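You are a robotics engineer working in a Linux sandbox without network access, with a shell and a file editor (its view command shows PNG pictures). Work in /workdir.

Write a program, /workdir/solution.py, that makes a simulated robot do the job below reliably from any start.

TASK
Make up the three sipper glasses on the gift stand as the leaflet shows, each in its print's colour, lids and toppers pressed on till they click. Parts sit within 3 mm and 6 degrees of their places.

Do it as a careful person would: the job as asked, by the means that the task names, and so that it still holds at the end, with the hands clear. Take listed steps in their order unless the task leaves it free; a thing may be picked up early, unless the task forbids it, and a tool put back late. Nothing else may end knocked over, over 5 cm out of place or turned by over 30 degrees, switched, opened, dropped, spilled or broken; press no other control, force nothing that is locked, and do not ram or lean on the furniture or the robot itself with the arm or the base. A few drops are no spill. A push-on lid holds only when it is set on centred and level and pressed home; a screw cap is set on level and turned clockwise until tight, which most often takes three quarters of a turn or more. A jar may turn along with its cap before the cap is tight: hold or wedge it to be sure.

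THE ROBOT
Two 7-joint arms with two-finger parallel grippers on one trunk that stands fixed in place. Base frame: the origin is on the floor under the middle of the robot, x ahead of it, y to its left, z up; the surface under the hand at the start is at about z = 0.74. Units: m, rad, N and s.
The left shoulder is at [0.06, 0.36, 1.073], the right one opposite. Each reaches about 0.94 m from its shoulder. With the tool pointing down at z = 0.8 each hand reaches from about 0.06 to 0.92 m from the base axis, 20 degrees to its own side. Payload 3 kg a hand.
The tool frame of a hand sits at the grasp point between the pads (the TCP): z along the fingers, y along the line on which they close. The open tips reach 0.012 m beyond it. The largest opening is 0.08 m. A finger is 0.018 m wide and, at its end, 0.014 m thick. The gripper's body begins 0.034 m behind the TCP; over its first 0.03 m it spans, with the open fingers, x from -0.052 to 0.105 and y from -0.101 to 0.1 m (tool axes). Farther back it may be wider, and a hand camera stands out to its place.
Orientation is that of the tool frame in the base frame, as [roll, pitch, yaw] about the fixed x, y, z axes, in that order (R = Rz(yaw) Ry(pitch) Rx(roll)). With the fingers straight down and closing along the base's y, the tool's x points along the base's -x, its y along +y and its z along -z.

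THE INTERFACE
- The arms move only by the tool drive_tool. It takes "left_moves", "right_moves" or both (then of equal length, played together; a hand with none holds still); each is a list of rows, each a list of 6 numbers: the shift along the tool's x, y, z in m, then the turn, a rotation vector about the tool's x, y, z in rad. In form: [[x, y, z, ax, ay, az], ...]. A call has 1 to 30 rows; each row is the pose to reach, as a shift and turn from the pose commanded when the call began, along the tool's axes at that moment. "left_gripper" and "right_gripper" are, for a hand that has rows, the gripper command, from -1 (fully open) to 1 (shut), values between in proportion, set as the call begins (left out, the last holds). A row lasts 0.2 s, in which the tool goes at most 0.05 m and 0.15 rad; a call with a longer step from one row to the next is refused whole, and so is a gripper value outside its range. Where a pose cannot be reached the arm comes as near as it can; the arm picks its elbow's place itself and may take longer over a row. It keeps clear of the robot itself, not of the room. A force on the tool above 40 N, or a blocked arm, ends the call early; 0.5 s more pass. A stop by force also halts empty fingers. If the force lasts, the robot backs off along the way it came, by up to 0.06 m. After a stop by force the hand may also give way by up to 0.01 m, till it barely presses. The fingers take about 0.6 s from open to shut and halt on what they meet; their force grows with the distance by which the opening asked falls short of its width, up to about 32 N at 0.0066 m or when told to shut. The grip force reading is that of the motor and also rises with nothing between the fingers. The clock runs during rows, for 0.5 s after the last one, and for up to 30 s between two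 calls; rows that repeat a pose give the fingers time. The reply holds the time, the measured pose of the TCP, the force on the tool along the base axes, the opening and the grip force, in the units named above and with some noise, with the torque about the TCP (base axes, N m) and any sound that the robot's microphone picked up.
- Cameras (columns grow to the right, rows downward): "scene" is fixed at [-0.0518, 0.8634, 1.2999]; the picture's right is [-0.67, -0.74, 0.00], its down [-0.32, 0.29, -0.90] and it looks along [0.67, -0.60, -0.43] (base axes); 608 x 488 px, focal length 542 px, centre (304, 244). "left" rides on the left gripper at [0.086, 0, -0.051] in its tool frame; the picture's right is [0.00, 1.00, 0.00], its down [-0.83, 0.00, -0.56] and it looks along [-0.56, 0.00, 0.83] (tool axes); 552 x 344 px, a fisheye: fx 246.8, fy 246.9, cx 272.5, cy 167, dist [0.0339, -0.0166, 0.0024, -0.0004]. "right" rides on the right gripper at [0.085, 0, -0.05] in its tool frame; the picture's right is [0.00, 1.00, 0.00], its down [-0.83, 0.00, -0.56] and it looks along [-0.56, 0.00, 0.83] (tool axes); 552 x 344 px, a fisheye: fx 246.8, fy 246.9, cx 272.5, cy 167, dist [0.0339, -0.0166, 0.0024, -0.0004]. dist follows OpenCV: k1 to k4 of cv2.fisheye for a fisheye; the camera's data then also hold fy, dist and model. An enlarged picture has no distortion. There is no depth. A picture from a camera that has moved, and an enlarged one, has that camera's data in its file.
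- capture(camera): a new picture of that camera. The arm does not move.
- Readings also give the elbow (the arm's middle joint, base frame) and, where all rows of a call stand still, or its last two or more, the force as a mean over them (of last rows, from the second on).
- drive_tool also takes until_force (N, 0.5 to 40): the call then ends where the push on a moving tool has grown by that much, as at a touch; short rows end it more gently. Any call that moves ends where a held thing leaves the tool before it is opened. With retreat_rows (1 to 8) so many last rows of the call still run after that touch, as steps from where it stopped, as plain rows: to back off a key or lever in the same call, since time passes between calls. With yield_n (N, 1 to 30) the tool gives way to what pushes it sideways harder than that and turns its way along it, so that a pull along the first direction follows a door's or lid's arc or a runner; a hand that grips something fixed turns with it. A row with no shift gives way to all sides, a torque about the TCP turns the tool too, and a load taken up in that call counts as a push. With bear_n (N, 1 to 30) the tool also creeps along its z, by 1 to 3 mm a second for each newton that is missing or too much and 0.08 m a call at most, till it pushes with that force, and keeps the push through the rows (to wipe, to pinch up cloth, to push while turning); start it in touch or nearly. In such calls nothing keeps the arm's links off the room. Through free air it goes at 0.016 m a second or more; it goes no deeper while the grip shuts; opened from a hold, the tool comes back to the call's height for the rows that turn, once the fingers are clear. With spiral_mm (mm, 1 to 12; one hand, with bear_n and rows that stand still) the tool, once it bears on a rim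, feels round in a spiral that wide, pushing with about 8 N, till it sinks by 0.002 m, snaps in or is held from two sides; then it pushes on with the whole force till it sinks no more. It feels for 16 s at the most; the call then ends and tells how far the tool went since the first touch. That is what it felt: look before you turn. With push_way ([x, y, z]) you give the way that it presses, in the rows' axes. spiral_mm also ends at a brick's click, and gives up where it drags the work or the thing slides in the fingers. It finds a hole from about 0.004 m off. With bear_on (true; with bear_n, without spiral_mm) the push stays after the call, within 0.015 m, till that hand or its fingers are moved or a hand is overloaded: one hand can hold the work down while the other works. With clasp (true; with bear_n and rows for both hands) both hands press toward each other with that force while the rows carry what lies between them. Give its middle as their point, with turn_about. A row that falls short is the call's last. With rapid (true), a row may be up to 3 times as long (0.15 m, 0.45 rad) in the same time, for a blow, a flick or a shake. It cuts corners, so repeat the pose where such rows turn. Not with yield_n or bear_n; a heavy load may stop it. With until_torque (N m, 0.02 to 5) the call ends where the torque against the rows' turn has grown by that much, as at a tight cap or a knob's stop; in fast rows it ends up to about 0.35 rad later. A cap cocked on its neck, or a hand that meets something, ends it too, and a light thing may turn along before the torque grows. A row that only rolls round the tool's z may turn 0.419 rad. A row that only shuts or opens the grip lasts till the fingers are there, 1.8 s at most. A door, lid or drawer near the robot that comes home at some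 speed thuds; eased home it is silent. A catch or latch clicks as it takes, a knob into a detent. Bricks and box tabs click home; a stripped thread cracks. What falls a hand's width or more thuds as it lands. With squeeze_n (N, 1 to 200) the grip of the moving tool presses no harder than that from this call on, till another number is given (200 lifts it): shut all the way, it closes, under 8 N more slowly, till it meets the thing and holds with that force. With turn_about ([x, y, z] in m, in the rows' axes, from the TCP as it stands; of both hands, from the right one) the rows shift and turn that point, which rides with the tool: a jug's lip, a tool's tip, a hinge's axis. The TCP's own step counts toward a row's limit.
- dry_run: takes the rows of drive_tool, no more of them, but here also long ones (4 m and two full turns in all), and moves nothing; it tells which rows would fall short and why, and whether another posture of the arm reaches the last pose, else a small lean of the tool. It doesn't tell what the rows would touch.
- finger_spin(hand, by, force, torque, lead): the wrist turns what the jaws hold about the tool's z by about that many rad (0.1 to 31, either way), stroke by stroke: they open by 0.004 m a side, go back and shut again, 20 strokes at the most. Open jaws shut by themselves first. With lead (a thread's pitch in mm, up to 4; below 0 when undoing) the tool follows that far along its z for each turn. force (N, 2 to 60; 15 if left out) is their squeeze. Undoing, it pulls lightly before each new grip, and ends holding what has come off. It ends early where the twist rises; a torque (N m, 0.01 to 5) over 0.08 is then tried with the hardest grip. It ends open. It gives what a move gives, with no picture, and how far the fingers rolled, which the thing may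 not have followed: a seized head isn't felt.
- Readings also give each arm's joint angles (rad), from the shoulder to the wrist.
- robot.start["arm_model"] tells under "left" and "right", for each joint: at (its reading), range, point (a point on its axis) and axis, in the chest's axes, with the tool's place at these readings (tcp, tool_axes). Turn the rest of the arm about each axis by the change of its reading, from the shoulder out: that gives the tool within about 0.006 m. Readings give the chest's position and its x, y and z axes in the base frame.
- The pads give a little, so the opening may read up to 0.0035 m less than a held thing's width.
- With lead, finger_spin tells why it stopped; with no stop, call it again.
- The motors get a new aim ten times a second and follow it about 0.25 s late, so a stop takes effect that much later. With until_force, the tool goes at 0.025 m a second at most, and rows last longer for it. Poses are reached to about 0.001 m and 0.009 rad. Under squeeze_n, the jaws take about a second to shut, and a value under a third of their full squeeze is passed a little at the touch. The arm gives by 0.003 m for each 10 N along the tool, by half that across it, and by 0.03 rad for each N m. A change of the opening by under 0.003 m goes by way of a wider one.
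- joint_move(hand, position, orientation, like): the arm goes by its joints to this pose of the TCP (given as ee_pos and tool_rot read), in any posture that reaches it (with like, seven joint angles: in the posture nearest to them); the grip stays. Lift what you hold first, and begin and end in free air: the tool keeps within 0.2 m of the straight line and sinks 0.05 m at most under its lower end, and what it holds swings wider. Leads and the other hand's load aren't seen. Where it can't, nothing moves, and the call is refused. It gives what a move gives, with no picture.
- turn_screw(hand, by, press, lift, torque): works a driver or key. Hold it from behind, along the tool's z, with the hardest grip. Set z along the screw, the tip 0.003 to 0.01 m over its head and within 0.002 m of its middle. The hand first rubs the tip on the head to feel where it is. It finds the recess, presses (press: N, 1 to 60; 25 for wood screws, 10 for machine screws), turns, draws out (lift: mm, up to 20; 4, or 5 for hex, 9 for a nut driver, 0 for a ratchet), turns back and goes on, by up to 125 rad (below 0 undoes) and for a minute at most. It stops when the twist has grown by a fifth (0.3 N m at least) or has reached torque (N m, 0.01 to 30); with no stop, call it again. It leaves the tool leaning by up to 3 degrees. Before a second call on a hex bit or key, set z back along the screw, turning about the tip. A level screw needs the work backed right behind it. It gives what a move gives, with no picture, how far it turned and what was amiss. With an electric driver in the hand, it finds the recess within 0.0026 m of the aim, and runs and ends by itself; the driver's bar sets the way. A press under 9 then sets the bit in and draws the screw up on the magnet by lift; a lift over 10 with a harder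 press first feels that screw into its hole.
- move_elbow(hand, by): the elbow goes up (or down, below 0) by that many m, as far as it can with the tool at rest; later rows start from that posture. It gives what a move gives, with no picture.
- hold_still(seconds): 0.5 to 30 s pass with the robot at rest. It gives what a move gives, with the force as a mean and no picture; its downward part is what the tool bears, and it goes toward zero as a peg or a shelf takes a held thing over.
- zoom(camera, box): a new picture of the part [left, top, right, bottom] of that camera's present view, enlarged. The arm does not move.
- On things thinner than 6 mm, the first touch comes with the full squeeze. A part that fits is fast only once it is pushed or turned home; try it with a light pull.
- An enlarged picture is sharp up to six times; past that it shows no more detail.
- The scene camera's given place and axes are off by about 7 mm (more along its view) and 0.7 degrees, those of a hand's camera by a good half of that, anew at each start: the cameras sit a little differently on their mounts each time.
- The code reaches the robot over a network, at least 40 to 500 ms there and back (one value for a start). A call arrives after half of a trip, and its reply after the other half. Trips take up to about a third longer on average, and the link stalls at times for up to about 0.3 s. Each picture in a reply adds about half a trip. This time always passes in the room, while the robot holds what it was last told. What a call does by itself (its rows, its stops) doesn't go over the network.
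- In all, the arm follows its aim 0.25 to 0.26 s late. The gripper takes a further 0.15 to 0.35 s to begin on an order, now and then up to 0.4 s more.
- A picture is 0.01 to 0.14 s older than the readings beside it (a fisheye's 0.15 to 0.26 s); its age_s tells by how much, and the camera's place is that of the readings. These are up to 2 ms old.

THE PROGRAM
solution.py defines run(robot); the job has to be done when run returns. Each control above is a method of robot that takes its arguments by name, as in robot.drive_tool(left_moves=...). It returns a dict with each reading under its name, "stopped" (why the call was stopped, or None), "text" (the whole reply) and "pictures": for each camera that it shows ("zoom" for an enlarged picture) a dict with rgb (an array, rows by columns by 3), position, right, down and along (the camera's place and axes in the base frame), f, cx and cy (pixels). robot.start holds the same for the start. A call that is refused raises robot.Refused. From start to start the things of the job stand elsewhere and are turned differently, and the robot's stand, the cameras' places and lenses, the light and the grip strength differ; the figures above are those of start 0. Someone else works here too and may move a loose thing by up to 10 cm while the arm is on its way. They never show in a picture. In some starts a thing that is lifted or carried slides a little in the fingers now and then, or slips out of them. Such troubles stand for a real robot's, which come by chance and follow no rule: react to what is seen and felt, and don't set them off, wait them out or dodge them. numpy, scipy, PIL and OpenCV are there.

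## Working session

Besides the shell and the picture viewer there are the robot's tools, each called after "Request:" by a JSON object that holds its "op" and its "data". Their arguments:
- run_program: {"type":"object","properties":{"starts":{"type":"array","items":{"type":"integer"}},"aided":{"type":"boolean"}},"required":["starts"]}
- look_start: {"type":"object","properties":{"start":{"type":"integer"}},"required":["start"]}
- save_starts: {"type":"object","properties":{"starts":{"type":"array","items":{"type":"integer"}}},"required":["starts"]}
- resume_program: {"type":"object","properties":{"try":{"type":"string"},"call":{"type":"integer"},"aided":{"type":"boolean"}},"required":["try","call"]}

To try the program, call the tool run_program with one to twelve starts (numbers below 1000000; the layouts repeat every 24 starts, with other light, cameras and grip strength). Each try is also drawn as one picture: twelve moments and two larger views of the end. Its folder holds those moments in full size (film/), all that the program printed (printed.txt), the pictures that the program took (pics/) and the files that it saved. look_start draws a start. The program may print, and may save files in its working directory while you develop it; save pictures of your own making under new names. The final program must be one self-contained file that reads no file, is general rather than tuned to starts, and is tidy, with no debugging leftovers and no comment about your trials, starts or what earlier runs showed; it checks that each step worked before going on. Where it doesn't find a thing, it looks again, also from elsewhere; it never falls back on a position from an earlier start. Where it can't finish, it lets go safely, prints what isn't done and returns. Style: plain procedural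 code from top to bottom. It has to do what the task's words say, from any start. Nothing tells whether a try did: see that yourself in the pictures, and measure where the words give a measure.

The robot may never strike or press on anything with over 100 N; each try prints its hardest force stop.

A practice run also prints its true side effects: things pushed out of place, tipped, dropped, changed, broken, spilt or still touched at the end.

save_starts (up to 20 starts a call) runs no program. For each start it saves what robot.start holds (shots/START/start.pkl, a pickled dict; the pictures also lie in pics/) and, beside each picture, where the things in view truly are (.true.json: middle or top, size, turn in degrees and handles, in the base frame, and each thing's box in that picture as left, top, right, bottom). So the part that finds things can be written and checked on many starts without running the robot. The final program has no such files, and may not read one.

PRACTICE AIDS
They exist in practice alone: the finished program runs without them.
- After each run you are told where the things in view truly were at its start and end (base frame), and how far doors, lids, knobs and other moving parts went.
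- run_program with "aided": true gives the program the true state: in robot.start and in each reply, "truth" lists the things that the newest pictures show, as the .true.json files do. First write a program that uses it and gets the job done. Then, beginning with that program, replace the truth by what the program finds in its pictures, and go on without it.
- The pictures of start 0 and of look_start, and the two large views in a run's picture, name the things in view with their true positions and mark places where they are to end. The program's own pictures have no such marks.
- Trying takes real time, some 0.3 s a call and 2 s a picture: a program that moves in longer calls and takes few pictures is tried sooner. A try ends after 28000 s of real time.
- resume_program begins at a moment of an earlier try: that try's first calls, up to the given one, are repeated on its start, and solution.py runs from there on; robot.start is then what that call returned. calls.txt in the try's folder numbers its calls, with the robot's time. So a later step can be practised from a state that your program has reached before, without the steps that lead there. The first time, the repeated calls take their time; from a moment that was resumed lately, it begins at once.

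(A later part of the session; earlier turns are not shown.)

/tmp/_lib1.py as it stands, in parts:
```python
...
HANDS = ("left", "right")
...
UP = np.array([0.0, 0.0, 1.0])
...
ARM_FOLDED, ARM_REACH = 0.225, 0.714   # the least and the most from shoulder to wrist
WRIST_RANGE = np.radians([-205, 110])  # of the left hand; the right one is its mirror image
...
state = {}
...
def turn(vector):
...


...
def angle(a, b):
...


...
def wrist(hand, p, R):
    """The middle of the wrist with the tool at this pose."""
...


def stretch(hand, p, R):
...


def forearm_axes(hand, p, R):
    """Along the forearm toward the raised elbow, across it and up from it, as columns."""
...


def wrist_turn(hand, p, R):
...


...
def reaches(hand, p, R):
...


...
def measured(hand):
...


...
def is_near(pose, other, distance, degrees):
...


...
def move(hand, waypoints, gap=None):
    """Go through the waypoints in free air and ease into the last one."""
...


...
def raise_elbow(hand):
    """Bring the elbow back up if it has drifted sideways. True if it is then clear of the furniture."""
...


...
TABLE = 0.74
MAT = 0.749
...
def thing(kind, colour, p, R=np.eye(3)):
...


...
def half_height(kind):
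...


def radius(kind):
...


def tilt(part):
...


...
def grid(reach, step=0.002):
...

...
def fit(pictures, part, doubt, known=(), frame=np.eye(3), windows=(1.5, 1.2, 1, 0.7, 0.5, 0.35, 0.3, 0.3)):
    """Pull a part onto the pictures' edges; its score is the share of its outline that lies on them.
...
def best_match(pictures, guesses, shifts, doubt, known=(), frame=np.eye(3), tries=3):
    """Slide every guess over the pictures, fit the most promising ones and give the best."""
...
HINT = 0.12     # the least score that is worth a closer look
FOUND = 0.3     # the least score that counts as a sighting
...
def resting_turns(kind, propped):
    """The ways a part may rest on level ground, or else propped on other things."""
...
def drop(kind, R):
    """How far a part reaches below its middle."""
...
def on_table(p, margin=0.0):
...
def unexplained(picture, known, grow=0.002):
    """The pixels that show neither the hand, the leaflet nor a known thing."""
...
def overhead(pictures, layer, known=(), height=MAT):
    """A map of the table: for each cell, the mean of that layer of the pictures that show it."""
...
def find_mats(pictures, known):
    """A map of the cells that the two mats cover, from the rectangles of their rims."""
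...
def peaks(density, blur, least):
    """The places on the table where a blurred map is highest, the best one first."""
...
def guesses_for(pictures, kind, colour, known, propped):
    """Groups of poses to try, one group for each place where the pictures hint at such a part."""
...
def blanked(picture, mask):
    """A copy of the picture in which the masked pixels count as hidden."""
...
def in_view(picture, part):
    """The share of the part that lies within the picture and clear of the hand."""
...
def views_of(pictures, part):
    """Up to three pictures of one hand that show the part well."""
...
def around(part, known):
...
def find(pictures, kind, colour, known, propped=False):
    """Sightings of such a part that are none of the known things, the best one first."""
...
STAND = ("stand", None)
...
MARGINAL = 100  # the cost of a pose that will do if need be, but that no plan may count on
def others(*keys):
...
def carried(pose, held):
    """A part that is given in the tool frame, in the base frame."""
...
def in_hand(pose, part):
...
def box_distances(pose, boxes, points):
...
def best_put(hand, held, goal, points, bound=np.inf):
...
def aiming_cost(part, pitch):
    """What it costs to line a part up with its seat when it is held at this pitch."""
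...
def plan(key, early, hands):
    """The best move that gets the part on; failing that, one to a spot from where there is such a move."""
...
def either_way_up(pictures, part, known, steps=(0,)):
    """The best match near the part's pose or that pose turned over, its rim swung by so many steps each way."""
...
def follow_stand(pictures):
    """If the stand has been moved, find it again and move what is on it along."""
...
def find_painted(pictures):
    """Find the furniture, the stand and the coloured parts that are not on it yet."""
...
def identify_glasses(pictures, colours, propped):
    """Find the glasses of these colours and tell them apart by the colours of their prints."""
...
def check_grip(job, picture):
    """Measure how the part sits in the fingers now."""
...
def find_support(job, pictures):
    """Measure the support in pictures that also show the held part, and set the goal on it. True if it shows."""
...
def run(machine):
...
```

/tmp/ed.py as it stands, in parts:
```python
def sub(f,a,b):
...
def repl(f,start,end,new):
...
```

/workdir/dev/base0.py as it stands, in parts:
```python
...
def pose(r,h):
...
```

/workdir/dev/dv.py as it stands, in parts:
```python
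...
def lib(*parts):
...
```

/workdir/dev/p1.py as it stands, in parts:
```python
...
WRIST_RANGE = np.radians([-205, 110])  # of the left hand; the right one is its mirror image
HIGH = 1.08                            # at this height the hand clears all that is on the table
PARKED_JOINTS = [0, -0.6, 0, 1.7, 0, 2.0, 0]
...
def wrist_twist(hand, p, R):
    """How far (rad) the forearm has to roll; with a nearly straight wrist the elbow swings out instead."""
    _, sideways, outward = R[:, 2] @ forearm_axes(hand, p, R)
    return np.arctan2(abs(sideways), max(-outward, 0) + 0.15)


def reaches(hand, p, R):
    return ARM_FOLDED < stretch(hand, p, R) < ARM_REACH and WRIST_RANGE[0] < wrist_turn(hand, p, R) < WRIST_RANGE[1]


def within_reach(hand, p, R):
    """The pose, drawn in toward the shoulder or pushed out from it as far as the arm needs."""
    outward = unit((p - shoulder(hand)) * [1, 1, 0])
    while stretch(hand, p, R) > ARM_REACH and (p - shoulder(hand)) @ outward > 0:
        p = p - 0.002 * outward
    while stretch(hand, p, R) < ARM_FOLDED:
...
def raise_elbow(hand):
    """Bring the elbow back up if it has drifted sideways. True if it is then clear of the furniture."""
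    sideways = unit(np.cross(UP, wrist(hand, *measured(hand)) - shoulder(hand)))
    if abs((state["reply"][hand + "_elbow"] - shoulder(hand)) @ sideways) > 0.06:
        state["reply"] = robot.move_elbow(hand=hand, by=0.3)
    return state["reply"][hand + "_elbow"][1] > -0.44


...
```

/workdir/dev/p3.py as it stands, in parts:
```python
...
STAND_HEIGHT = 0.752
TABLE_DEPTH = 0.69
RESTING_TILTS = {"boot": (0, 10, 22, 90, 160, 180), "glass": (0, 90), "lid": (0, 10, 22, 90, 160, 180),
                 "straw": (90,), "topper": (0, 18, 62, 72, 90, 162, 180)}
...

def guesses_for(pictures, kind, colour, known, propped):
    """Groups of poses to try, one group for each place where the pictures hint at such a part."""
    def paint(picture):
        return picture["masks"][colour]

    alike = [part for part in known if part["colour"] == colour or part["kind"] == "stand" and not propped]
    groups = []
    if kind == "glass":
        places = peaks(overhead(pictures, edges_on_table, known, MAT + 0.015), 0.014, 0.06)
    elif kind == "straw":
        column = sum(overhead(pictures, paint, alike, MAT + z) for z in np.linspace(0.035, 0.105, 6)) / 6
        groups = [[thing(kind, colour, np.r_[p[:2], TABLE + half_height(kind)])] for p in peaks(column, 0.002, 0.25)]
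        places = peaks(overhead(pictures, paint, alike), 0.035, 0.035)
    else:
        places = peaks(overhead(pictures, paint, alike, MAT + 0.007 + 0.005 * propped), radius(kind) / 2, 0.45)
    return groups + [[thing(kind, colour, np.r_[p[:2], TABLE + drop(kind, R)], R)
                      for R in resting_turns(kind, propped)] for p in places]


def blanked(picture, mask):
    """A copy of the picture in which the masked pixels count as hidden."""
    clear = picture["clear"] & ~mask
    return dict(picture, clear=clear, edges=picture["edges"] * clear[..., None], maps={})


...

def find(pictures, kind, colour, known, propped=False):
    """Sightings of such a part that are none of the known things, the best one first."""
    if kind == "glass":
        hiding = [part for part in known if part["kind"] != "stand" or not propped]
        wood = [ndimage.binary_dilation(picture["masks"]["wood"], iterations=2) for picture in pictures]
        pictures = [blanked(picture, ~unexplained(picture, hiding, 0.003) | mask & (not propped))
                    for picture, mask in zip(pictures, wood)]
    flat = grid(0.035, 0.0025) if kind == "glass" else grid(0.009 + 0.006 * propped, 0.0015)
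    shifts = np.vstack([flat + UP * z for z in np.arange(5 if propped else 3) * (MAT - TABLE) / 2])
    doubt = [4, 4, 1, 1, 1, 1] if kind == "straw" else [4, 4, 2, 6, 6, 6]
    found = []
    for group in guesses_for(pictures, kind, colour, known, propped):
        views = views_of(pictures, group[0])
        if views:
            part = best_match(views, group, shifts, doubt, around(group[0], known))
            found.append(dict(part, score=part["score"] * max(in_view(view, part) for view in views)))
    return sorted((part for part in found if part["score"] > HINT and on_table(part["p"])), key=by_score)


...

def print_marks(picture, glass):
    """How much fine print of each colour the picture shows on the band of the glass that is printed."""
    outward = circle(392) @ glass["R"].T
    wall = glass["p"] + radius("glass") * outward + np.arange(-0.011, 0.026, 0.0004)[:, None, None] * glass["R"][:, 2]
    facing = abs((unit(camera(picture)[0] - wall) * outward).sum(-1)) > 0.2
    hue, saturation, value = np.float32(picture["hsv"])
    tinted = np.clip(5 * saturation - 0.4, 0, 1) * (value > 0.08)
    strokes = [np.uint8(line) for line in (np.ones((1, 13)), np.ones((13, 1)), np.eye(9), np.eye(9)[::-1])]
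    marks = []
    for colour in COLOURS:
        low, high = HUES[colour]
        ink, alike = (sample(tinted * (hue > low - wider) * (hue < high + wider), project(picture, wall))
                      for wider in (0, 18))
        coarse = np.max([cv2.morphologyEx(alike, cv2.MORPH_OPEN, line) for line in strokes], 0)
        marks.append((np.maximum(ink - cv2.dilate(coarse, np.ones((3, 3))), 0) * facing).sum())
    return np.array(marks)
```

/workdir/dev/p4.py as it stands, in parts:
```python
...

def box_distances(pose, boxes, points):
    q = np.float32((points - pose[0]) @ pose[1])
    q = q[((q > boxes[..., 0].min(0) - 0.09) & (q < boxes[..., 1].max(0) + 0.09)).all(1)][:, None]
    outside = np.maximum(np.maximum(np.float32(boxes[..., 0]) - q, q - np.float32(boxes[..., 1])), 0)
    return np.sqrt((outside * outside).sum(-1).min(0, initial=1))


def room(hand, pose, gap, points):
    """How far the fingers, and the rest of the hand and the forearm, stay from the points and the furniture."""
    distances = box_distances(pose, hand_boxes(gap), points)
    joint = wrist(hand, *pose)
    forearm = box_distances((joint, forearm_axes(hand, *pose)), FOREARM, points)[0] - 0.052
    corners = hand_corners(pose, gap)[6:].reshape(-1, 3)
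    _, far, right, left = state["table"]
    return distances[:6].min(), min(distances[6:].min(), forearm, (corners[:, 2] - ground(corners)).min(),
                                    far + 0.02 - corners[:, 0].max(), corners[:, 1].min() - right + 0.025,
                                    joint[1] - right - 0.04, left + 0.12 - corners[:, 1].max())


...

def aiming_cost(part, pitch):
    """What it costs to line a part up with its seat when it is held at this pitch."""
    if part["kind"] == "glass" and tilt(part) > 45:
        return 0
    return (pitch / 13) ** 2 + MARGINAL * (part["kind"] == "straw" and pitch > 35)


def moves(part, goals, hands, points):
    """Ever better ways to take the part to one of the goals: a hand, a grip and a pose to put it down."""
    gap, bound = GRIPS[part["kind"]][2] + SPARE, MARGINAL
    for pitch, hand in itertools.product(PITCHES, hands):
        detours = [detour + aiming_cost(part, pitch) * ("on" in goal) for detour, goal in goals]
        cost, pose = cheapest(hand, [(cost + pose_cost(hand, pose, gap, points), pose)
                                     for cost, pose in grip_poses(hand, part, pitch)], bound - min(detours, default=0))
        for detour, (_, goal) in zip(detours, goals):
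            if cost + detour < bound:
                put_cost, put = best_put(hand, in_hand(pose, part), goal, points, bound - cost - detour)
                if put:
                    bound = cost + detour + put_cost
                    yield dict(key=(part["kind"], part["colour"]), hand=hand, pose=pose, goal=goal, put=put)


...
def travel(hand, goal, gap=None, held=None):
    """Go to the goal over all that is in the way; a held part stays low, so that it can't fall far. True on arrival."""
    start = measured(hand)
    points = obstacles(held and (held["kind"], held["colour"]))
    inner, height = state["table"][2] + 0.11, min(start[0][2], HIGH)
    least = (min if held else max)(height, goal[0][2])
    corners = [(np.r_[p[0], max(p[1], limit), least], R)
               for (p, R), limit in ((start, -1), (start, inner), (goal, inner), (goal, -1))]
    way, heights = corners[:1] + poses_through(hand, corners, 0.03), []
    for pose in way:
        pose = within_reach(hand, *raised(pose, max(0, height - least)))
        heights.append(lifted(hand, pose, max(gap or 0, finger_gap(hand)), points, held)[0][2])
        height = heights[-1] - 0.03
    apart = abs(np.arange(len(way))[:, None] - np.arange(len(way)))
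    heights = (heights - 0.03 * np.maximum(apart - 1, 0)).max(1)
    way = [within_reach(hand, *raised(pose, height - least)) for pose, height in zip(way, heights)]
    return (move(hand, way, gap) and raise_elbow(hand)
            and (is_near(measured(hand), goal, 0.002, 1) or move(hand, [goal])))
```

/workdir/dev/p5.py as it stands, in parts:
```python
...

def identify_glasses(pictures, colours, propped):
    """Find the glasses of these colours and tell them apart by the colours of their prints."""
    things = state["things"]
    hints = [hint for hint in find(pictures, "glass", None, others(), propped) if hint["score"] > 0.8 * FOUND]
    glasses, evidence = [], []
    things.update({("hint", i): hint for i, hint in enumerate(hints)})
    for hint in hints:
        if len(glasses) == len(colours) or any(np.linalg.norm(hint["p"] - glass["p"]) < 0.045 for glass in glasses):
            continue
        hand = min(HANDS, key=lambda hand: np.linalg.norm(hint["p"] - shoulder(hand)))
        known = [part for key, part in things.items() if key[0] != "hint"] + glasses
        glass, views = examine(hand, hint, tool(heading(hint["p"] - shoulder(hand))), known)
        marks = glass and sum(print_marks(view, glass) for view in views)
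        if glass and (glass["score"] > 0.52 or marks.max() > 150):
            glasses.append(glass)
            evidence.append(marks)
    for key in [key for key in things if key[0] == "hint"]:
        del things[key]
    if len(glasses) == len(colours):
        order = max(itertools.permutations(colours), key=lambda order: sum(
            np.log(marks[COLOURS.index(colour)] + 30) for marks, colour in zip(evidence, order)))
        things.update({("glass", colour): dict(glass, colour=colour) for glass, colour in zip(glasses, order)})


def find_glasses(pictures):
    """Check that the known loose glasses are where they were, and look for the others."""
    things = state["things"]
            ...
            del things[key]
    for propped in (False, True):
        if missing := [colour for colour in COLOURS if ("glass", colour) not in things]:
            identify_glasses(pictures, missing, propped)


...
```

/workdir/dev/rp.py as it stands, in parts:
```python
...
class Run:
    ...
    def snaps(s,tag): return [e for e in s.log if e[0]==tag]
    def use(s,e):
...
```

View /tmp/m.png

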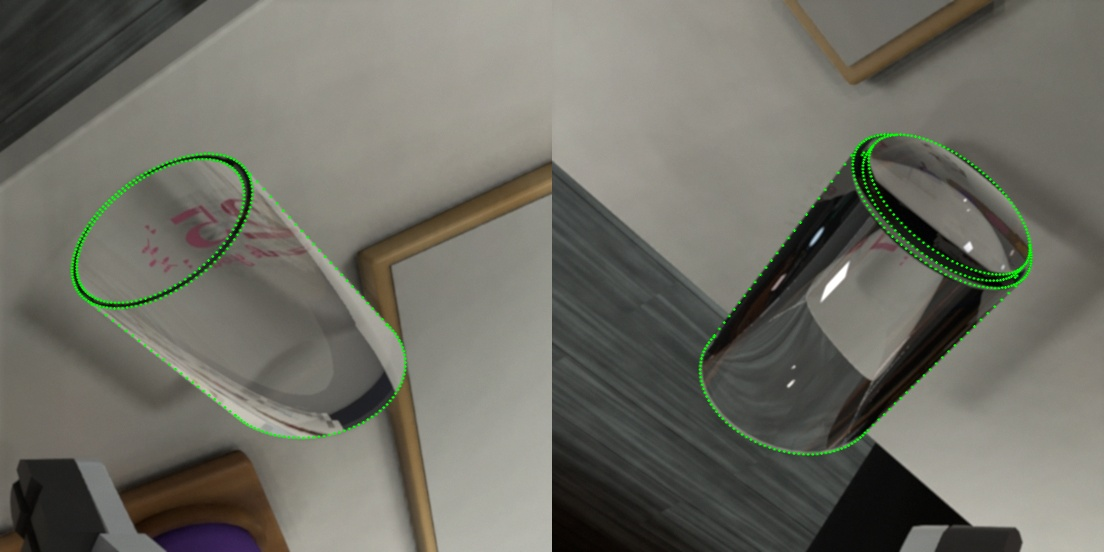

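```bash
cd /workdir; cat > /tmp/t.py <<'E'
from rp import *
g=lib('p1','p2','p3','p4','p5'); globals().update(g)
for d in sorted(glob.glob('runs/02[0-2]_start*/log.pkl')):
    r=Run(d.split('/')[1],g)
    for e in r.snaps('job'):
        a,st=pickle.loads(e[2]); job=a[0]
        for nm in ('pose','put'):
            h=job['hand']; P=job[nm]; F=forearm_axes(h,*P); _,s,o=P[1][:,2]@F
            if o>-0.3 or (h=='right' and abs(s)>.4): print(d.split('/')[1][:12],e[1],job['key'],h[0],nm,P[0].round(2),'side %.2f out %.2f elb y %.2f'%(s,o,(wrist(h,*P)+.393*F[:,0])[1]))
E
./py /tmp/t.py | sed -E "s/[(),']//g"
```

```text
021_start0 5 boot purple l pose [0.51 0.53 0.77] side 0.00 out -0.29 elb y 0.46
021_start0 10 boot pink l put [0.61 0.19 0.78] side 0.20 out -0.01 elb y 0.28
021_start0 17 boot yellow l pose [0.46 0.35 0.77] side -0.24 out -0.17 elb y 0.32
021_start0 18 boot yellow l pose [0.46 0.25 0.76] side 0.00 out -0.14 elb y 0.29
021_start0 43 lid pink l pose [0.51 0.11 0.76] side -0.07 out -0.06 elb y 0.20
021_start0 53 straw purple l put [0.61 0.27 0.88] side 0.09 out -0.13 elb y 0.33
021_start0 73 topper pink r pose [ 0.49 -0.14  0.76] side -0.06 out 0.35 elb y -0.22
021_start0 73 topper pink r put [0.6  0.19 0.9 ] side 0.62 out -0.08 elb y -0.10
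021_start0 74 topper pink r pose [ 0.49 -0.14  0.77] side 0.36 out 0.09 elb y -0.19
021_start0 74 topper pink r put [0.6  0.18 0.9 ] side 0.24 out 0.25 elb y -0.11
021_start0 87 topper pink r put [ 0.56 -0.03  0.77] side 0.48 out 0.50 elb y -0.15
021_start0 91 topper pink r put [0.6  0.21 0.9 ] side 0.30 out -0.07 elb y -0.11
021_start10 5 boot purple l pose [0.55 0.38 0.77] side -0.00 out -0.29 elb y 0.37
021_start10 69 topper purple r put [ 0.62 -0.05  0.77] side 0.39 out 0.51 elb y -0.17
021_start10 73 topper purple r put [0.63 0.1  0.9 ] side -0.18 out -0.19 elb y -0.18
021_start10 106 topper yellow r pose [ 0.66 -0.31  0.75] side -0.04 out -0.22 elb y -0.34
021_start11 5 boot purple l pose [0.38 0.16 0.76] side 0.00 out -0.08 elb y 0.22
021_start11 10 boot pink l put [0.51 0.2  0.77] side 0.00 out -0.28 elb y 0.27
021_start11 15 boot yellow l pose [0.38 0.07 0.76] side 0.00 out -0.18 elb y 0.17
021_start11 15 boot yellow l put [0.49 0.28 0.77] side 0.00 out -0.21 elb y 0.31
021_start11 25 glass pink l pose [0.37 0.34 0.81] side -0.00 out -0.15 elb y 0.35
021_start11 35 lid purple l pose [0.39 0.25 0.76] side 0.00 out 0.00 elb y 0.28
021_start11 42 lid pink r pose [ 0.44 -0.29  0.76] side 0.00 out -0.09 elb y -0.31
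021_start5 5 boot purple l put [0.39 0.13 0.77] side 0.00 out -0.15 elb y 0.21
021_start5 10 boot pink l put [0.4  0.21 0.77] side 0.00 out -0.10 elb y 0.26
021_start5 15 boot yellow l put [0.41 0.29 0.77] side 0.00 out -0.07 elb y 0.32
021_start5 23 glass purple l put [0.39 0.13 0.83] side -0.76 out 0.06 elb y 0.16
021_start5 28 glass pink l put [0.4  0.21 0.83] side 0.00 out -0.26 elb y 0.29
021_start5 33 glass yellow l put [0.41 0.29 0.83] side 0.00 out -0.25 elb y 0.33
021_start5 48 lid yellow r pose [ 0.47 -0.33  0.75] side 0.00 out -0.11 elb y -0.34
021_start5 75 topper pink l pose [0.33 0.01 0.75] side -0.00 out -0.17 elb y 0.13
021_start5 80 topper yellow r put [0.4 0.3 0.9] side 0.71 out -0.71 elb y -0.02
021_start7 30 glass yellow l put [0.8  0.11 0.83] side -0.43 out 0.17 elb y 0.22
021_start7 31 glass yellow l put [0.8  0.1  0.83] side -0.82 out -0.13 elb y 0.18
021_start7 32 glass yellow l put [0.8  0.11 0.83] side -0.43 out 0.17 elb y 0.22
021_start7 37 lid purple l pose [ 0.55 -0.03  0.76] side -0.22 out -0.13 elb y 0.14
021_start7 48 lid yellow l pose [0.59 0.08 0.76] side 0.07 out -0.22 elb y 0.21
021_start7 53 straw purple l put [0.83 0.27 0.88] side 0.16 out 0.03 elb y 0.33
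021_start8 40 lid purple l put [0.68 0.24 0.86] side 0.10 out -0.18 elb y 0.31
021_start8 50 lid yellow r pose [ 0.63 -0.25  0.76] side -0.23 out -0.04 elb y -0.32
021_start8 56 straw purple r pose [ 0.79 -0.17  0.87] side -0.15 out -0.18 elb y -0.29
021_start8 78 straw purple l pose [0.8  0.36 0.76] side -0.24 out -0.18 elb y 0.34
022_start0 5 boot purple l pose [0.51 0.53 0.77] side -0.00 out -0.28 elb y 0.46
022_start0 10 boot pink l put [0.6  0.19 0.78] side -0.05 out 0.09 elb y 0.26
022_start0 17 boot yellow l pose [0.46 0.35 0.77] side -0.24 out -0.16 elb y 0.32
022_start0 37 lid purple l pose [0.44 0.02 0.76] side -0.00 out -0.29 elb y 0.16
022_start0 42 lid pink l pose [0.51 0.11 0.76] side -0.05 out -0.06 elb y 0.20
022_start0 52 straw purple l put [0.61 0.27 0.88] side 0.14 out -0.15 elb y 0.33
022_start0 69 topper pink r pose [ 0.49 -0.14  0.76] side 0.05 out 0.62 elb y -0.21
022_start0 69 topper pink r put [ 0.65 -0.28  0.76] side 0.43 out -0.85 elb y -0.25
022_start0 70 topper pink r pose [ 0.49 -0.14  0.76] side 0.03 out 0.58 elb y -0.21
022_start0 70 topper pink r put [ 0.62 -0.05  0.77] side 0.10 out -0.06 elb y -0.19
022_start0 78 topper yellow r pose [ 0.51 -0.18  0.76] side -0.08 out -0.04 elb y -0.26
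022_start10 5 boot purple l pose [0.55 0.38 0.77] side 0.00 out -0.29 elb y 0.37
022_start10 62 topper purple r put [ 0.71 -0.26  0.76] side -0.64 out -0.76 elb y -0.38
022_start25 34 glass pink l pose [0.54 0.35 0.77] side 0.02 out 0.60 elb y 0.35
022_start25 36 glass pink l pose [0.54 0.35 0.77] side 0.02 out 0.60 elb y 0.35
022_start25 36 glass pink l put [0.71 0.21 0.83] side -0.24 out 0.69 elb y 0.29
022_start25 38 glass pink l pose [0.54 0.35 0.77] side -0.12 out 0.86 elb y 0.39
022_start25 38 glass pink l put [0.71 0.21 0.83] side -0.63 out -0.29 elb y 0.23
022_start27 5 boot purple l pose [0.58 0.44 0.77] side 0.06 out 0.17 elb y 0.41
022_start27 35 lid purple l pose [0.62 0.08 0.76] side 0.05 out -0.27 elb y 0.21
022_start27 57 straw purple r pose [ 0.84 -0.22  0.87] side -0.23 out -0.30 elb y -0.32
022_start27 61 straw purple r pose [0.61 0.09 0.76] side -0.62 out -0.67 elb y -0.18
022_start27 61 straw purple r put [ 0.84 -0.24  0.81] side -0.77 out -0.55 elb y -0.37
022_start27 100 straw purple r pose [0.58 0.14 0.76] side 0.59 out -0.77 elb y -0.06
022_start27 100 straw purple r put [0.8  0.07 0.88] side 0.01 out 0.11 elb y -0.18
022_start27 129 topper yellow l put [0.68 0.39 0.77] side 0.03 out 0.27 elb y 0.38
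022_start7 54 straw purple l put [0.83 0.27 0.88] side -0.02 out 0.06 elb y 0.32
022_start7 59 straw pink r pose [0.68 0.03 0.76] side 0.58 out -0.74 elb y -0.11
022_start7 59 straw pink r put [ 0.6  -0.18  0.81] side -0.02 out 0.86 elb y -0.21
022_start7 60 straw pink r pose [0.61 0.08 0.76] side 0.45 out -0.80 elb y -0.09
022_start7 60 straw pink r put [ 0.59 -0.18  0.82] side 0.10 out 0.84 elb y -0.28
022_start7 63 straw pink r pose [0.54 0.18 0.76] side 0.57 out -0.81 elb y -0.05
022_start7 63 straw pink r put [ 0.59 -0.18  0.87] side -0.03 out 0.69 elb y -0.26
022_start7 68 straw pink l pose [0.55 0.17 0.76] side -0.63 out -0.00 elb y 0.18
022_start7 68 straw pink l put [0.81 0.19 0.88] side -0.06 out 0.32 elb y 0.28
022_start7 81 topper pink r put [0.63 0.07 0.76] side 0.04 out -0.18 elb y -0.14
022_start8 8 boot purple l put [0.54 0.15 0.77] side -0.04 out 0.48 elb y 0.23
022_start8 47 lid purple l put [0.68 0.24 0.86] side 0.09 out -0.17 elb y 0.31
022_start8 62 straw purple r pose [ 0.79 -0.17  0.87] side -0.16 out -0.18 elb y -0.29
```

```bash
cd /workdir; for f in runs/0{16,17,18,19,20,21,22}_start*/log.txt; do grep -a -B3 -A1 "left the tool" $f | grep -a -E "picked|left the tool|move failed" | sed -E "s/[(),']//g; s/ +/ /g; s/^ [0-9]+ //; s/; the comm.*//; s/gap.*//" | cut -c1-110 | sed "s|^|$(echo $f | cut -d/ -f2) |"; done | head -60
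```

```text
016_start0 1225 618 picked lid purple left -17/0 > -24/0 glass purple 
016_start0 1229 618 !! drive: stopped in row 8 left hand: the held thing left the tool
016_start0 1229 621 !! move failed left [0.617 0.221 0.877] [0.517 0.11 0.877] 
016_start0 2473 1653 !! move failed right [ 0.36 -0.38 1.08] [ 0.368 -0.36 1.077] 
016_start0 2503 1683 picked lid yellow right 91/0 > -14/0 glass yellow 
016_start0 2507 1683 !! drive: stopped in row 9 right hand: the held thing left the tool
016_start0 2507 1686 !! move failed right [0.653 0.107 0.912] [ 0.687 -0.198 0.914] 
016_start9 1830 1052 picked lid purple left 13/-10 > -4/-9 glass purple 
016_start9 1832 1052 !! drive: stopped in row 7 left hand: the held thing left the tool
016_start9 1832 1054 !! move failed left [0.616 0.119 0.878] [0.546 0.155 0.878] 
019_start7 780 picked straw pink left -14/-9 > -38/-9 lid pink 
019_start7 780 !! drive: stopped in row 15 left hand: the held thing left the tool
019_start7 784 !! move failed left [0.859 0.184 0.998] [0.822 0.132 0.998] 
021_start10 403 picked glass pink left -17/0 > -23/0 boot pink 
021_start10 403 !! drive: stopped in row 8 left hand: the held thing left the tool
021_start10 405 !! move failed left [0.643 0.188 0.864] [0.605 0.398 0.865] 
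021_start10 1891 1337 picked topper yellow right -12/-9 > -6/-9 straw yellow 
021_start10 1896 1337 !! drive: stopped in row 17 right hand: the held thing left the tool
021_start10 1896 1342 !! move failed right [0.547 0.295 0.942] [0.589 0.066 0.942] 
021_start7 777 picked lid pink left -15/0 > -28/0 glass pink 
021_start7 777 !! drive: stopped in row 8 left hand: the held thing left the tool
021_start7 780 !! move failed left [0.816 0.14 0.873] [0.754 0.085 0.872] 
022_start0 1637 1243 picked topper yellow right -29/-9 > 11/-9 straw yellow 
022_start0 1641 1243 !! drive: stopped in row 15 right hand: the held thing left the tool
022_start0 1641 1248 !! move failed right [0.651 0.082 0.888] [0.62 0.026 0.879] 
022_start7 1125 773 picked straw pink left -18/0 > -13/0 lid pink 
022_start7 1130 773 !! drive: stopped in row 13 left hand: the held thing left the tool
022_start7 1130 776 !! move failed left [0.835 0.214 0.991] [0.726 0.028 0.936] 
022_start7 1255 871 !! drive: stopped in row 23 right hand: the held thing left the tool
022_start7 1255 877 !! move failed right [0.57 0.13 0.781] [0.569 0.129 0.781] grep: runs/017_start*/log.txt: No such file or directory
grep: runs/018_start*/log.txt: No such file or directory
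grep: runs/020_start*/log.txt: No such file or directory
```

```bash
cd /workdir; cp -r dev old/v22; cat dev/ed.py; cat > /tmp/e.py <<'E'
from ed import *
sub('p1','''def reaches(hand, p, R):
    return ARM_FOLDED < stretch(hand, p, R) < ARM_REACH and WRIST_RANGE[0] < wrist_turn(hand, p, R) < WRIST_RANGE[1]
''','''def reaches(hand, p, R):
    """Whether the arm gets to the pose without swinging its elbow out into the furniture."""
    if not (ARM_FOLDED < stretch(hand, p, R) < ARM_REACH and WRIST_RANGE[0] < wrist_turn(hand, p, R) < WRIST_RANGE[1]):
        return False
    forearm = forearm_axes(hand, p, R)
    _, rightward, outward = R[:, 2] @ forearm
    elbow = wrist(hand, p, R)[1] + 0.393 * (forearm[1, 0] + min(rightward, 0) * (1 + outward))
    return outward < MOST_OUTWARD[hand] and elbow > ELBOW_LIMIT
''')
sub('p1','''HIGH = 1.08 ''','''MOST_OUTWARD = {"left": 0.45, "right": 0.15}  # how far the tool may lean out past the line of the forearm
ELBOW_LIMIT = -0.45                    # a rack stands farther to the right
HIGH = 1.08 ''')
sub('p1','''    return state["reply"][hand + "_elbow"][1] > -0.44''','''    return state["reply"][hand + "_elbow"][1] > ELBOW_LIMIT''')
sub('p1','''    """How far (rad) the forearm has to roll; with a nearly straight wrist the elbow swings out instead."""
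    _, sideways, outward = R[:, 2] @ forearm_axes(hand, p, R)
    return np.arctan2(abs(sideways), max(-outward, 0) + 0.15)''','''    """How far (rad) the forearm has to roll, or the wrist to bend backward; the elbow then tends to swing out."""
    _, sideways, outward = R[:, 2] @ forearm_axes(hand, p, R)
    return np.arctan2(abs(sideways), max(-outward, 0) + 0.15) + 2 * max(outward + 0.1, 0)''')
sub('p4','''    return (move(hand, way, gap) and raise_elbow(hand)
            and (is_near(measured(hand), goal, 0.002, 1) or move(hand, [goal])))''','''    if move(hand, way, gap) and raise_elbow(hand):
        return is_near(measured(hand), goal, 0.002, 1) or move(hand, [goal])
    if not raise_elbow(hand):
        move(hand, way[np.argmin([np.linalg.norm(p - measured(hand)[0]) for p, _ in way])::-1])
    return False''')
sub('p4','''def aiming_cost(part, pitch):
    """What it costs to line a part up with its seat when it is held at this pitch."""
    if part["kind"] == "glass" and tilt(part) > 45:
        return 0
    return (pitch / 13) ** 2 + MARGINAL * (part["kind"] == "straw" and pitch > 35)
''','''def aiming_cost(part, pitch):
    """What it costs to line a part up with its seat when it is held at this pitch."""
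    if part["kind"] == "glass" and tilt(part) > 45:
        return 0
    return (pitch / 13) ** 2 + MARGINAL * (part["kind"] == "straw" and pitch > 35)
''')
sub('p4','''            if cost + detour < bound:
                put_cost, put = best_put(hand, in_hand(pose, part), goal, points, bound - cost - detour)
''','''            if cost + detour < bound and ("on" not in goal or shows_its_tip(in_hand(pose, part))):
                put_cost, put = best_put(hand, in_hand(pose, part), goal, points, bound - cost - detour)
''')
sub('p4','''def moves(part, goals, hands, points):''','''def shows_its_tip(held):
    """A straw has to be held near its top for the camera to look down on its tip."""
    return held["kind"] != "straw" or held["p"] @ held["R"][:, 2] < -0.02


def moves(part, goals, hands, points):''')
E
./py /tmp/e.py; cat > /tmp/prof.py <<'E'
import cProfile,pstats,sys,runpy
sys.argv=['x','full','1','7','10']
cProfile.run("runpy.run_path('/workdir/dev/evdrop.py',run_name='__main__')",'/tmp/p.out')
pstats.Stats('/tmp/p.out').sort_stats('cumtime').print_stats(38)
E
./py /tmp/prof.py | cut -c1-200 | sed -E 's|/usr/[^ ]*/||'
```

```text
def sub(f,a,b):
    f='/workdir/dev/%s.py'%f; s=open(f).read(); assert s.count(a)==1,(f,s.count(a),a); open(f,'w').write(s.replace(a,b))
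def repl(f,start,end,new):
    f='/workdir/dev/%s.py'%f; s=open(f).read(); i=s.index(start); j=s.index(end,i+1) if end else len(s); open(f,'w').write(s[:i]+new+s[j:])
1 18 s | early topper pu ok | topper pi t2 r-12/-18>-17/-19 R0 l-38/0>-20/0
7 19 s | topper pi t4 r-10/-19>7/-19 R0 l0/0>-25/0 | topper ye t1 r-3/0>-22/0 R0 l-3/0>-19/0
10 24 s | topper pu t179 r-86/-19>57/49 R110 l6/-21>-69/29 R19 l-9/0>-39/0
Tue Dec 22 15:20:23 2026    /tmp/p.out

         23012088 function calls (22992305 primitive calls) in 62.773 seconds

   Ordered by: cumulative time
   List reduced from 2586 to 38 due to restriction <38>

   ncalls  tottime  percall  cumtime  percall filename:lineno(function)
    543/1    0.004    0.000   62.774   62.774 {built-in method builtins.exec}
        1    0.000    0.000   62.774   62.774 <string>:1(<module>)
        1    0.000    0.000   62.774   62.774 <frozen runpy>:269(run_path)
        1    0.000    0.000   62.771   62.771 <frozen runpy>:91(_run_module_code)
        1    0.000    0.000   62.771   62.771 <frozen runpy>:65(_run_code)
        1    0.003    0.003   62.771   62.771 /workdir/dev/evdrop.py:1(<module>)
      355    0.080    0.000   60.644    0.171 /tmp/_lib1.py:1140(moves)
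    37762    0.264    0.000   51.909    0.001 /tmp/_lib1.py:1015(pose_cost)
       51    0.001    0.000   49.302    0.967 /tmp/_lib1.py:1161(plan)
       45    0.002    0.000   48.924    1.087 /workdir/dev/evdrop.py:8(chain)
    25339    0.270    0.000   41.947    0.002 /tmp/_lib1.py:1003(room)
    50678   21.566    0.000   38.405    0.001 /tmp/_lib1.py:996(box_distances)
  1114286   17.723    0.000   17.723    0.000 {method 'reduce' of 'numpy.ufunc' objects}
      939    0.079    0.000   17.236    0.018 /tmp/_lib1.py:1079(best_put)
      120    0.005    0.000   12.917    0.108 /tmp/_lib1.py:1177(boxed_in)
      120    0.001    0.000   12.874    0.107 /tmp/_lib1.py:1155(can_move)
     1158    0.001    0.000   11.806    0.010 {built-in method builtins.any}
    50678    0.033    0.000    8.811    0.000 {method 'sum' of 'numpy.ndarray' objects}
    29143    1.013    0.000    7.495    0.000 /tmp/_lib1.py:1047(grip_poses)
    50678    0.031    0.000    6.139    0.000 {method 'all' of 'numpy.ndarray' objects}
    37762    0.169    0.000    5.739    0.000 /tmp/_lib1.py:108(reaches)
    51558    0.093    0.000    5.636    0.000 /tmp/_lib1.py:98(wrist_turn)
    51558    0.335    0.000    5.442    0.000 /tmp/_lib1.py:71(lean_and_yaw)
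    55233    0.236    0.000    4.498    0.000 /tmp/_lib1.py:46(shortest_turn)
   273326    1.579    0.000    3.616    0.000 /tmp/_lib1.py:79(wrist)
   536276    1.175    0.000    3.510    0.000 /tmp/_lib1.py:30(unit)
    72903    0.553    0.000    2.841    0.000 /tmp/_lib1.py:90(forearm_axes)
   147162    0.262    0.000    2.796    0.000 /tmp/_lib1.py:86(stretch)
   468856    0.256    0.000    2.785    0.000 /tmp/_lib1.py:34(turn)
    77384    0.469    0.000    2.521    0.000 /tmp/_lib1.py:1036(grip_places)
   468856    2.387    0.000    2.387    0.000 {Rodrigues}
   228474    0.106    0.000    2.015    0.000 {method 'min' of 'numpy.ndarray' objects}
    78703    0.883    0.000    1.835    0.000 /tmp/_lib1.py:699(hand_corners)
```

```bash
cd /workdir; cat > /tmp/e.py <<'E'
from ed import *
repl('p4','def box_distances','def room','''def box_distances(pose, boxes, points):
    low, high = np.float32(boxes).T[..., None]
    q = np.float32(pose[1].T @ points.T - (pose[0] @ pose[1])[:, None])
    q = q[:, ((q > low.min(1) - 0.09) & (q < high.max(1) + 0.09)).all(0)].copy()[:, None]
    outside = np.maximum(np.maximum(low - q, q - high), 0)
    return np.sqrt((outside * outside).sum(0).min(1, initial=1))


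''')
E
./py /tmp/e.py; time ./py dev/evdrop.py full 1 7 10; cat > /tmp/prof.py <<'E'
import cProfile,pstats,sys
from rp import *
r=Run('022_start8'); g=r.g; globals().update({k:v for k,v in g.items() if k!='r'})
def T(name,f):
    t=time.process_time(); f(); print(name,round(time.process_time()-t,1))
def stock():
    pics,=r.use(r.snaps('stock')[1]); find_painted(pics); state['mats']=find_mats(pics,others()); find(pics,'glass',None,others())
def exam():
    for e in r.snaps('examine')[::2]:
        pics,part,known,res=r.use(e); b=either_way_up(pics,part,known); fit(pics,b,[3,3,3,5,5,5],around(b,known))
def grips():
    for e in r.snaps('grip')[::2]:
        pic,held,new=r.use(e); check_grip(dict(held=held,key=(held['kind'],held['colour'])),pic)
def sup():
    for e in r.snaps('support')[::2]:
        job,pics=r.use(e); find_support(job,pics)
def allf():
    for f in (stock,exam,grips,sup): T(f.__name__,f)
cProfile.run("allf()",'/tmp/p.out')
pstats.Stats('/tmp/p.out').sort_stats('tottime').print_stats(16)
pstats.Stats('/tmp/p.out').sort_stats('cumtime').print_stats(28)
print(cv2.getNumThreads(), [len(r.snaps(t)) for t in ('stock','examine','grip','support')])
E
./py /tmp/prof.py | grep -v '^$' | sed -E 's|/[^ ]*/||' | cut -c1-110
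```

```text
1 7 s | early topper pu ok | topper pi t2 r-12/-18>-17/-19 R0 l-38/0>-20/0
7 7 s | topper pi t4 r-10/-19>7/-19 R0 l0/0>-25/0 | topper ye t1 r-3/0>-22/0 R0 l-3/0>-19/0
10 7 s | topper pu t179 r-86/-19>57/49 R110 l6/-21>-69/29 R19 l-9/0>-39/0
stock 27.1
exam 2.8
grips 4.1
sup 3.9
Tue Dec 22 15:21:37 2026    p.out
         7602175 function calls (7599316 primitive calls) in 37.636 seconds
   Ordered by: internal time
   List reduced from 704 to 16 due to restriction <16>
   ncalls  tottime  percall  cumtime  percall filename:lineno(function)
   365870    8.367    0.000    8.367    0.000 {method 'reduce' of 'numpy.ufunc' objects}
     2301    5.531    0.002   15.768    0.007 _lib0.py:512(slide)
    46134    2.866    0.000   10.779    0.000 _lib0.py:466(behind)
    10807    2.065    0.000   17.066    0.002 _lib0.py:479(outline)
   184536    1.878    0.000    5.186    0.000 _lib0.py:475(<genexpr>)
    45167    1.527    0.000    1.946    0.000 _lib0.py:308(project)
    13213    0.980    0.000    3.585    0.000 _lib0.py:455(behind_hand)
    14484    0.801    0.000    1.051    0.000 _lib0.py:521(<genexpr>)
   146990    0.790    0.000    0.790    0.000 {Rodrigues}
   155765    0.738    0.000    3.563    0.000 _linalg.py:2623(norm)
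    21458    0.609    0.000    0.609    0.000 {remap}
   138402    0.599    0.000    0.599    0.000 _lib0.py:472(<genexpr>)
   339485    0.544    0.000    0.544    0.000 {built-in method numpy.asarray}
      439    0.534    0.001    0.534    0.001 {method 'decode' of 'ImagingDecoder' objects}
     4904    0.498    0.000    0.498    0.000 {method 'take' of 'numpy.ndarray' objects}
       76    0.471    0.006    2.944    0.039 _lib0.py:410(develop)
Tue Dec 22 15:21:37 2026    p.out
         7602175 function calls (7599316 primitive calls) in 37.636 seconds
   Ordered by: cumulative time
   List reduced from 704 to 28 due to restriction <28>
   ncalls  tottime  percall  cumtime  percall filename:lineno(function)
     11/1    0.000    0.000   37.636   37.636 {built-in method builtins.exec}
        1    0.000    0.000   37.636   37.636 <string>:1(<module>)
        1    0.000    0.000   37.636   37.636 prof.py:17(allf)
        4    0.001    0.000   37.636    9.409 prof.py:4(T)
      117    0.002    0.000   29.799    0.255 _lib0.py:629(best_match)
        1    0.002    0.002   26.700   26.700 prof.py:6(stock)
       13    0.003    0.000   24.013    1.847 _lib0.py:897(find)
12450/10401    0.011    0.000   21.718    0.002 {built-in method builtins.sorted}
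        1    0.000    0.000   18.748   18.748 _lib0.py:1394(find_painted)
       12    0.001    0.000   17.363    1.447 _lib0.py:916(find_best)
    10807    2.065    0.000   17.066    0.002 _lib0.py:479(outline)
     2418    0.008    0.000   15.776    0.007 _lib0.py:640(<genexpr>)
     2301    5.531    0.002   15.768    0.007 _lib0.py:512(slide)
    46134    2.866    0.000   10.779    0.000 _lib0.py:466(behind)
   365870    8.367    0.000    8.367    0.000 {method 'reduce' of 'numpy.ufunc' objects}
      751    0.001    0.000    8.091    0.011 {built-in method builtins.min}
      324    0.001    0.000    8.090    0.025 _lib0.py:642(<genexpr>)
     1203    0.006    0.000    7.251    0.006 _lib0.py:631(judged)
      217    0.071    0.000    7.113    0.033 _lib0.py:556(fit)
     3128    0.452    0.000    6.701    0.002 _lib0.py:538(edge_offsets)
       34    0.001    0.000    5.746    0.169 _lib0.py:1333(track)
   184536    1.878    0.000    5.186    0.000 _lib0.py:475(<genexpr>)
      790    0.058    0.000    4.917    0.006 _lib0.py:578(colour_agreement)
        1    0.001    0.001    4.130    4.130 prof.py:11(grips)
        1    0.001    0.001    3.924    3.924 prof.py:14(sup)
       45    0.000    0.000    3.803    0.085 rp.py:18(use)
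   408/45    0.001    0.000    3.793    0.084 rp.py:13(full)
       76    0.002    0.000    3.792    0.050 rp.py:11(pic)
2 [2, 20, 34, 33]
real	0m22.310s
user	0m22.274s
sys	0m0.088s
```

```bash
cd /workdir; cat > /tmp/e.py <<'E'
from ed import *
sub('p3','''TABLE_DEPTH = 0.69
''','''GLASS_MOUTH = 0.835
TABLE_DEPTH = 0.69
''')
repl('p3','def guesses_for','def blanked','''def guesses_for(pictures, kind, colour, known, prop):
    """Groups of poses to try, one group for each place where the pictures hint at such a part."""
    def paint(picture):
        return picture["masks"][colour]

    base = GLASS_MOUTH if prop == "glass" else TABLE
    alike = [part for part in known if part["colour"] == colour and prop != "glass"
             or part["kind"] == "stand" and not prop]
    groups = []
    if kind == "glass":
        places = peaks(overhead(pictures, edges_on_table, known, MAT + 0.015), 0.014, 0.06)
    elif kind == "straw":
        column = sum(overhead(pictures, paint, alike, MAT + z) for z in np.linspace(0.035, 0.105, 6)) / 6
        groups = [[thing(kind, colour, np.r_[p[:2], TABLE + half_height(kind)])]
                  for p in peaks(column, 0.002, 0.25) if not prop]
        places = peaks(overhead(pictures, paint, alike, base + 0.009 + 0.012 * (prop == "glass")), 0.035, 0.035)
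    else:
        places = peaks(overhead(pictures, paint, alike, base + 0.016 + 0.005 * bool(prop)), radius(kind) / 2, 0.45)
    if prop == "glass":
        places = [p for p in places if any(np.linalg.norm((part["p"] - p)[:2]) < 0.05
                                           for part in known if part["kind"] == "glass")]
    return groups + [[thing(kind, colour, np.r_[p[:2], base + drop(kind, R)], R)
                      for R in resting_turns(kind, bool(prop))] for p in places]


''')
repl('p3','def find(pictures','def print_marks','''def find(pictures, kind, colour, known, prop=None):
    """Sightings of such a part that are none of the known things, the best one first.

    prop: the kind of thing that the part is taken to lie on or lean on, as it may after a drop.
    """
    if kind == "glass":
        hiding = [part for part in known if part["kind"] != prop]
        wood = [ndimage.binary_dilation(picture["masks"]["wood"], iterations=2) for picture in pictures]
        pictures = [blanked(picture, ~unexplained(picture, hiding, 0.003) | mask & (not prop))
                    for picture, mask in zip(pictures, wood)]
    flat = grid(0.035, 0.0025) if kind == "glass" else grid({None: 0.009, "stand": 0.015, "glass": 0.024}[prop], 0.0015)
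    shifts = np.vstack([flat + UP * z for z in np.arange(5 if prop else 3) * (MAT - TABLE) / 2])
    doubt = [4, 4, 1, 1, 1, 1] if kind == "straw" else [4, 4, 2, 6, 6, 6]
    found = []
    for group in guesses_for(pictures, kind, colour, known, prop):
        views = views_of(pictures, group[0])
        if views:
            part = best_match(views, group, shifts, doubt, around(group[0], known))
            found.append(dict(part, score=part["score"] * max(in_view(view, part) for view in views)))
    return sorted((part for part in found if part["score"] > HINT and on_table(part["p"])), key=by_score)


def find_best(pictures, kind, colour, known):
    """The best sighting of a coloured part, or None."""
    found = []
    for prop in (None, "stand", "glass"):
        if all(part["score"] < FOUND for part in found):
            found += find(pictures, kind, colour, known, prop)
    return min(found, key=by_score, default=None)


''')
sub('p5','def identify_glasses(pictures, colours, propped):','def identify_glasses(pictures, colours, prop):')
sub('p5','others(), propped) if hint','others(), prop) if hint')
sub('p5','''    for propped in (False, True):''','''    for prop in (None, "stand"):''')
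sub('p5','identify_glasses(pictures, missing, propped)','identify_glasses(pictures, missing, prop)')
E
./py /tmp/e.py; cat > /tmp/t.py <<'E'
from rp import *
r=Run('022_start25'); g=r.g; globals().update({k:v for k,v in g.items() if k!='r'})
S=r.snaps('stock'); print(len(S))
for e in S[-2:]:
    pics,=r.use(e); t=time.time(); find_painted(pics); p=state['things'].get(('lid','pink'))
    print(time.time()-t, p and (p['p'].round(3),tilt(p),p['score']), [(t['centre'],t['tilt']) for q in pics for t in q['truth'] if t['name']=='pink sipper lid'][:1])
    job=p and plan(('lid','pink'),False,HANDS); print(job and (job['hand'],job['pose'][0],job['pose'][1][:,2],job['goal'].get('on')))
# moved stand
e=S[3]; pics,=r.use(e); T=state['things']; old=T[STAND]; print(state['done'])
for sh,yaw in (((.06,.04),.2),((-.03,-.09),-.3),((0,.082),0)):
    pics,=r.use(e); T=state['things']; fake=(old['p']+[*sh,0],turn(UP*yaw)@old['R'])
    for k in state['done']|{STAND}: T[k]=carried(fake,in_hand((old['p'],old['R']),T[k]))
    t=time.time(); follow_stand(pics); print(((T[STAND]['p']-old['p'])*1000).round(1),angle(T[STAND]['R'][:,0],old['R'][:,0]),time.time()-t)
E
./py /tmp/t.py
```

```text
25
28.164790391921997 (array([0.695, 0.136, 0.849]), np.float64(20.366804841937004), np.float64(0.6059833526927109)) [([0.695, 0.135, 0.849], 20)]
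('left', array([0.6966, 0.1339, 0.8563]), array([-0.238 ,  0.2539, -0.9375]), ('glass', 'pink'))
25.076725959777832 (array([0.696, 0.135, 0.848]), np.float64(20.27585328634957), np.float64(0.674086390987691)) [([0.695, 0.135, 0.849], 20)]
('left', array([0.6974, 0.133 , 0.8555]), array([-0.2386,  0.2513, -0.938 ]), ('glass', 'pink'))
{('boot', 'purple')}
[ 0.5 -0.4 -0.7] 0.08119107055528121 8.498916149139404
[-0.1 -0.7  0.1] 0.076551015228651 8.614713907241821
[ 0.5 -0.4 -0.7] 0.05797910507979857 9.022711277008057
```

```bash
cd /workdir; (./py dev/evdrop.py full 0 1 2 3 4 5 > /tmp/a.txt; ./py dev/evdrop.py drop 1 70 >> /tmp/a.txt) & (./py dev/evdrop.py full 6 7 8 9 10 11 > /tmp/b.txt; ./py dev/evdrop.py drop 2 70 >> /tmp/b.txt); wait; cat /tmp/a.txt /tmp/b.txt | sed -E "s/[(),']//g" | cut -c1-260
```

```text
0 7 s | topper pi t71 l47/-23>-9/29 R19 l-9/0>-13/0
1 6 s | early topper pu ok | topper pi t2 r-12/-18>-17/-19 R0 l-38/0>-20/0
2 5 s | 
3 7 s | lid ye t1 r-22/0>-13/0 R0 l-13/0>-13/0 | straw ye t0 r-16/0>-14/0 R0h l-18/-9>-22/-10 | topper pi t1 r-72/1>-22/0 R0 l-9/0>0/0
4 6 s | 
5 9 s | glass pu t90 l-4/22>45/9 R90 l42/41>-116/-50 | topper ye t89 r-156/-21>-41/50 R19 l-3/0>-26/0
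26 L8 topper yellow 180 [0.86 0.12 0.75] ax [-0. -0.] gap 41 NONE 0
33 L8 topper pink 72 [ 0.85 -0.06  0.75] ax [0.2 0.9] gap 68 NONE 0
35 L6 lid pink 180 [0.7  0.18 0.75] ax [-0. -0.] gap 7 l26/29>25/29 R180 l-114/-29>35/50 R100 l36/-9>-24/40 R39 l-18/0>-19/0 4
54 L2 boot purple 90 [0.58 0.31 0.77] ax [-0.8 -0.5] gap 9 NONE 0
65 L3 lid yellow 0 [0.88 0.13 0.75] ax [0. 0.] gap 15 NONE 0
{lid: 11/12 1.6 glass: 15/15 1.0 topper: 20/22 2.0 straw: 8/8 1.8 boot: 12/13 1.7}
6 8 s | lid pu t1 l17/30>29/29 R0 l-12/0>-20/0
7 6 s | topper pi t4 r-10/-19>7/-19 R0 l0/0>-25/0 | topper ye t1 r-3/0>-22/0 R0 l-3/0>-19/0
8 7 s | early topper ye ok | boot pu t2 l-196/38>81/40 R0 l-15/0>-28/0
9 9 s | glass ye t90 l68/0>35/0 R90 r37/35>-107/-59
10 7 s | topper pu t179 r-86/-19>57/49 R110 l6/-21>-69/29 R19 l-9/0>-39/0
11 7 s | 
7 L6 lid purple 180 [0.71 0.15 0.75] ax [0. 0.] gap 12 l18/29>29/29 R180 l-114/-29>35/50 R100 l36/-9>-24/40 R39 l-18/0>-12/0 4
20 L8 topper pink 162 [0.7  0.04 0.75] ax [-0.   0.3] gap 17 l71/-25>-17/-9 R180 r26/-19>-71/50 R110 r-72/-12>-63/40 R19 l-47/0>-46/0 2
28 L3 straw purple 90 [ 0.87 -0.1   0.75] ax [0.2 1. ] gap 39 NONE 0
51 L1 topper purple 162 [0.78 0.28 0.75] ax [ 0.1 -0.3] gap 10 NONE 0
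58 L4 topper pink 180 [0.77 0.12 0.75] ax [-0. -0.] gap 64 l-13/0>-18/0 R180 r93/-29>47/40 R110 r48/-12>48/40 R19 l-33/0>2/0 5
64 L8 topper yellow 162 [0.67 0.1  0.75] ax [0.2 0.2] gap 19 l58/-18>-17/0 R180 r25/-19>-78/50 R110 l-31/32>-2/-20 R19 l-2/0>-41/0 3
{glass: 18/18 1.0 lid: 20/20 2.0 boot: 10/10 2.2 straw: 11/12 1.8 topper: 9/10 2.4}
```

```bash
cd /workdir; ./drops "{}"; python3 dev/lint.py; ./mk dbg
```

```text
unused {'run'}
unused local park {None}
unused local find_stand {'row'}
long [] lines 1686
1872 solution.py
```

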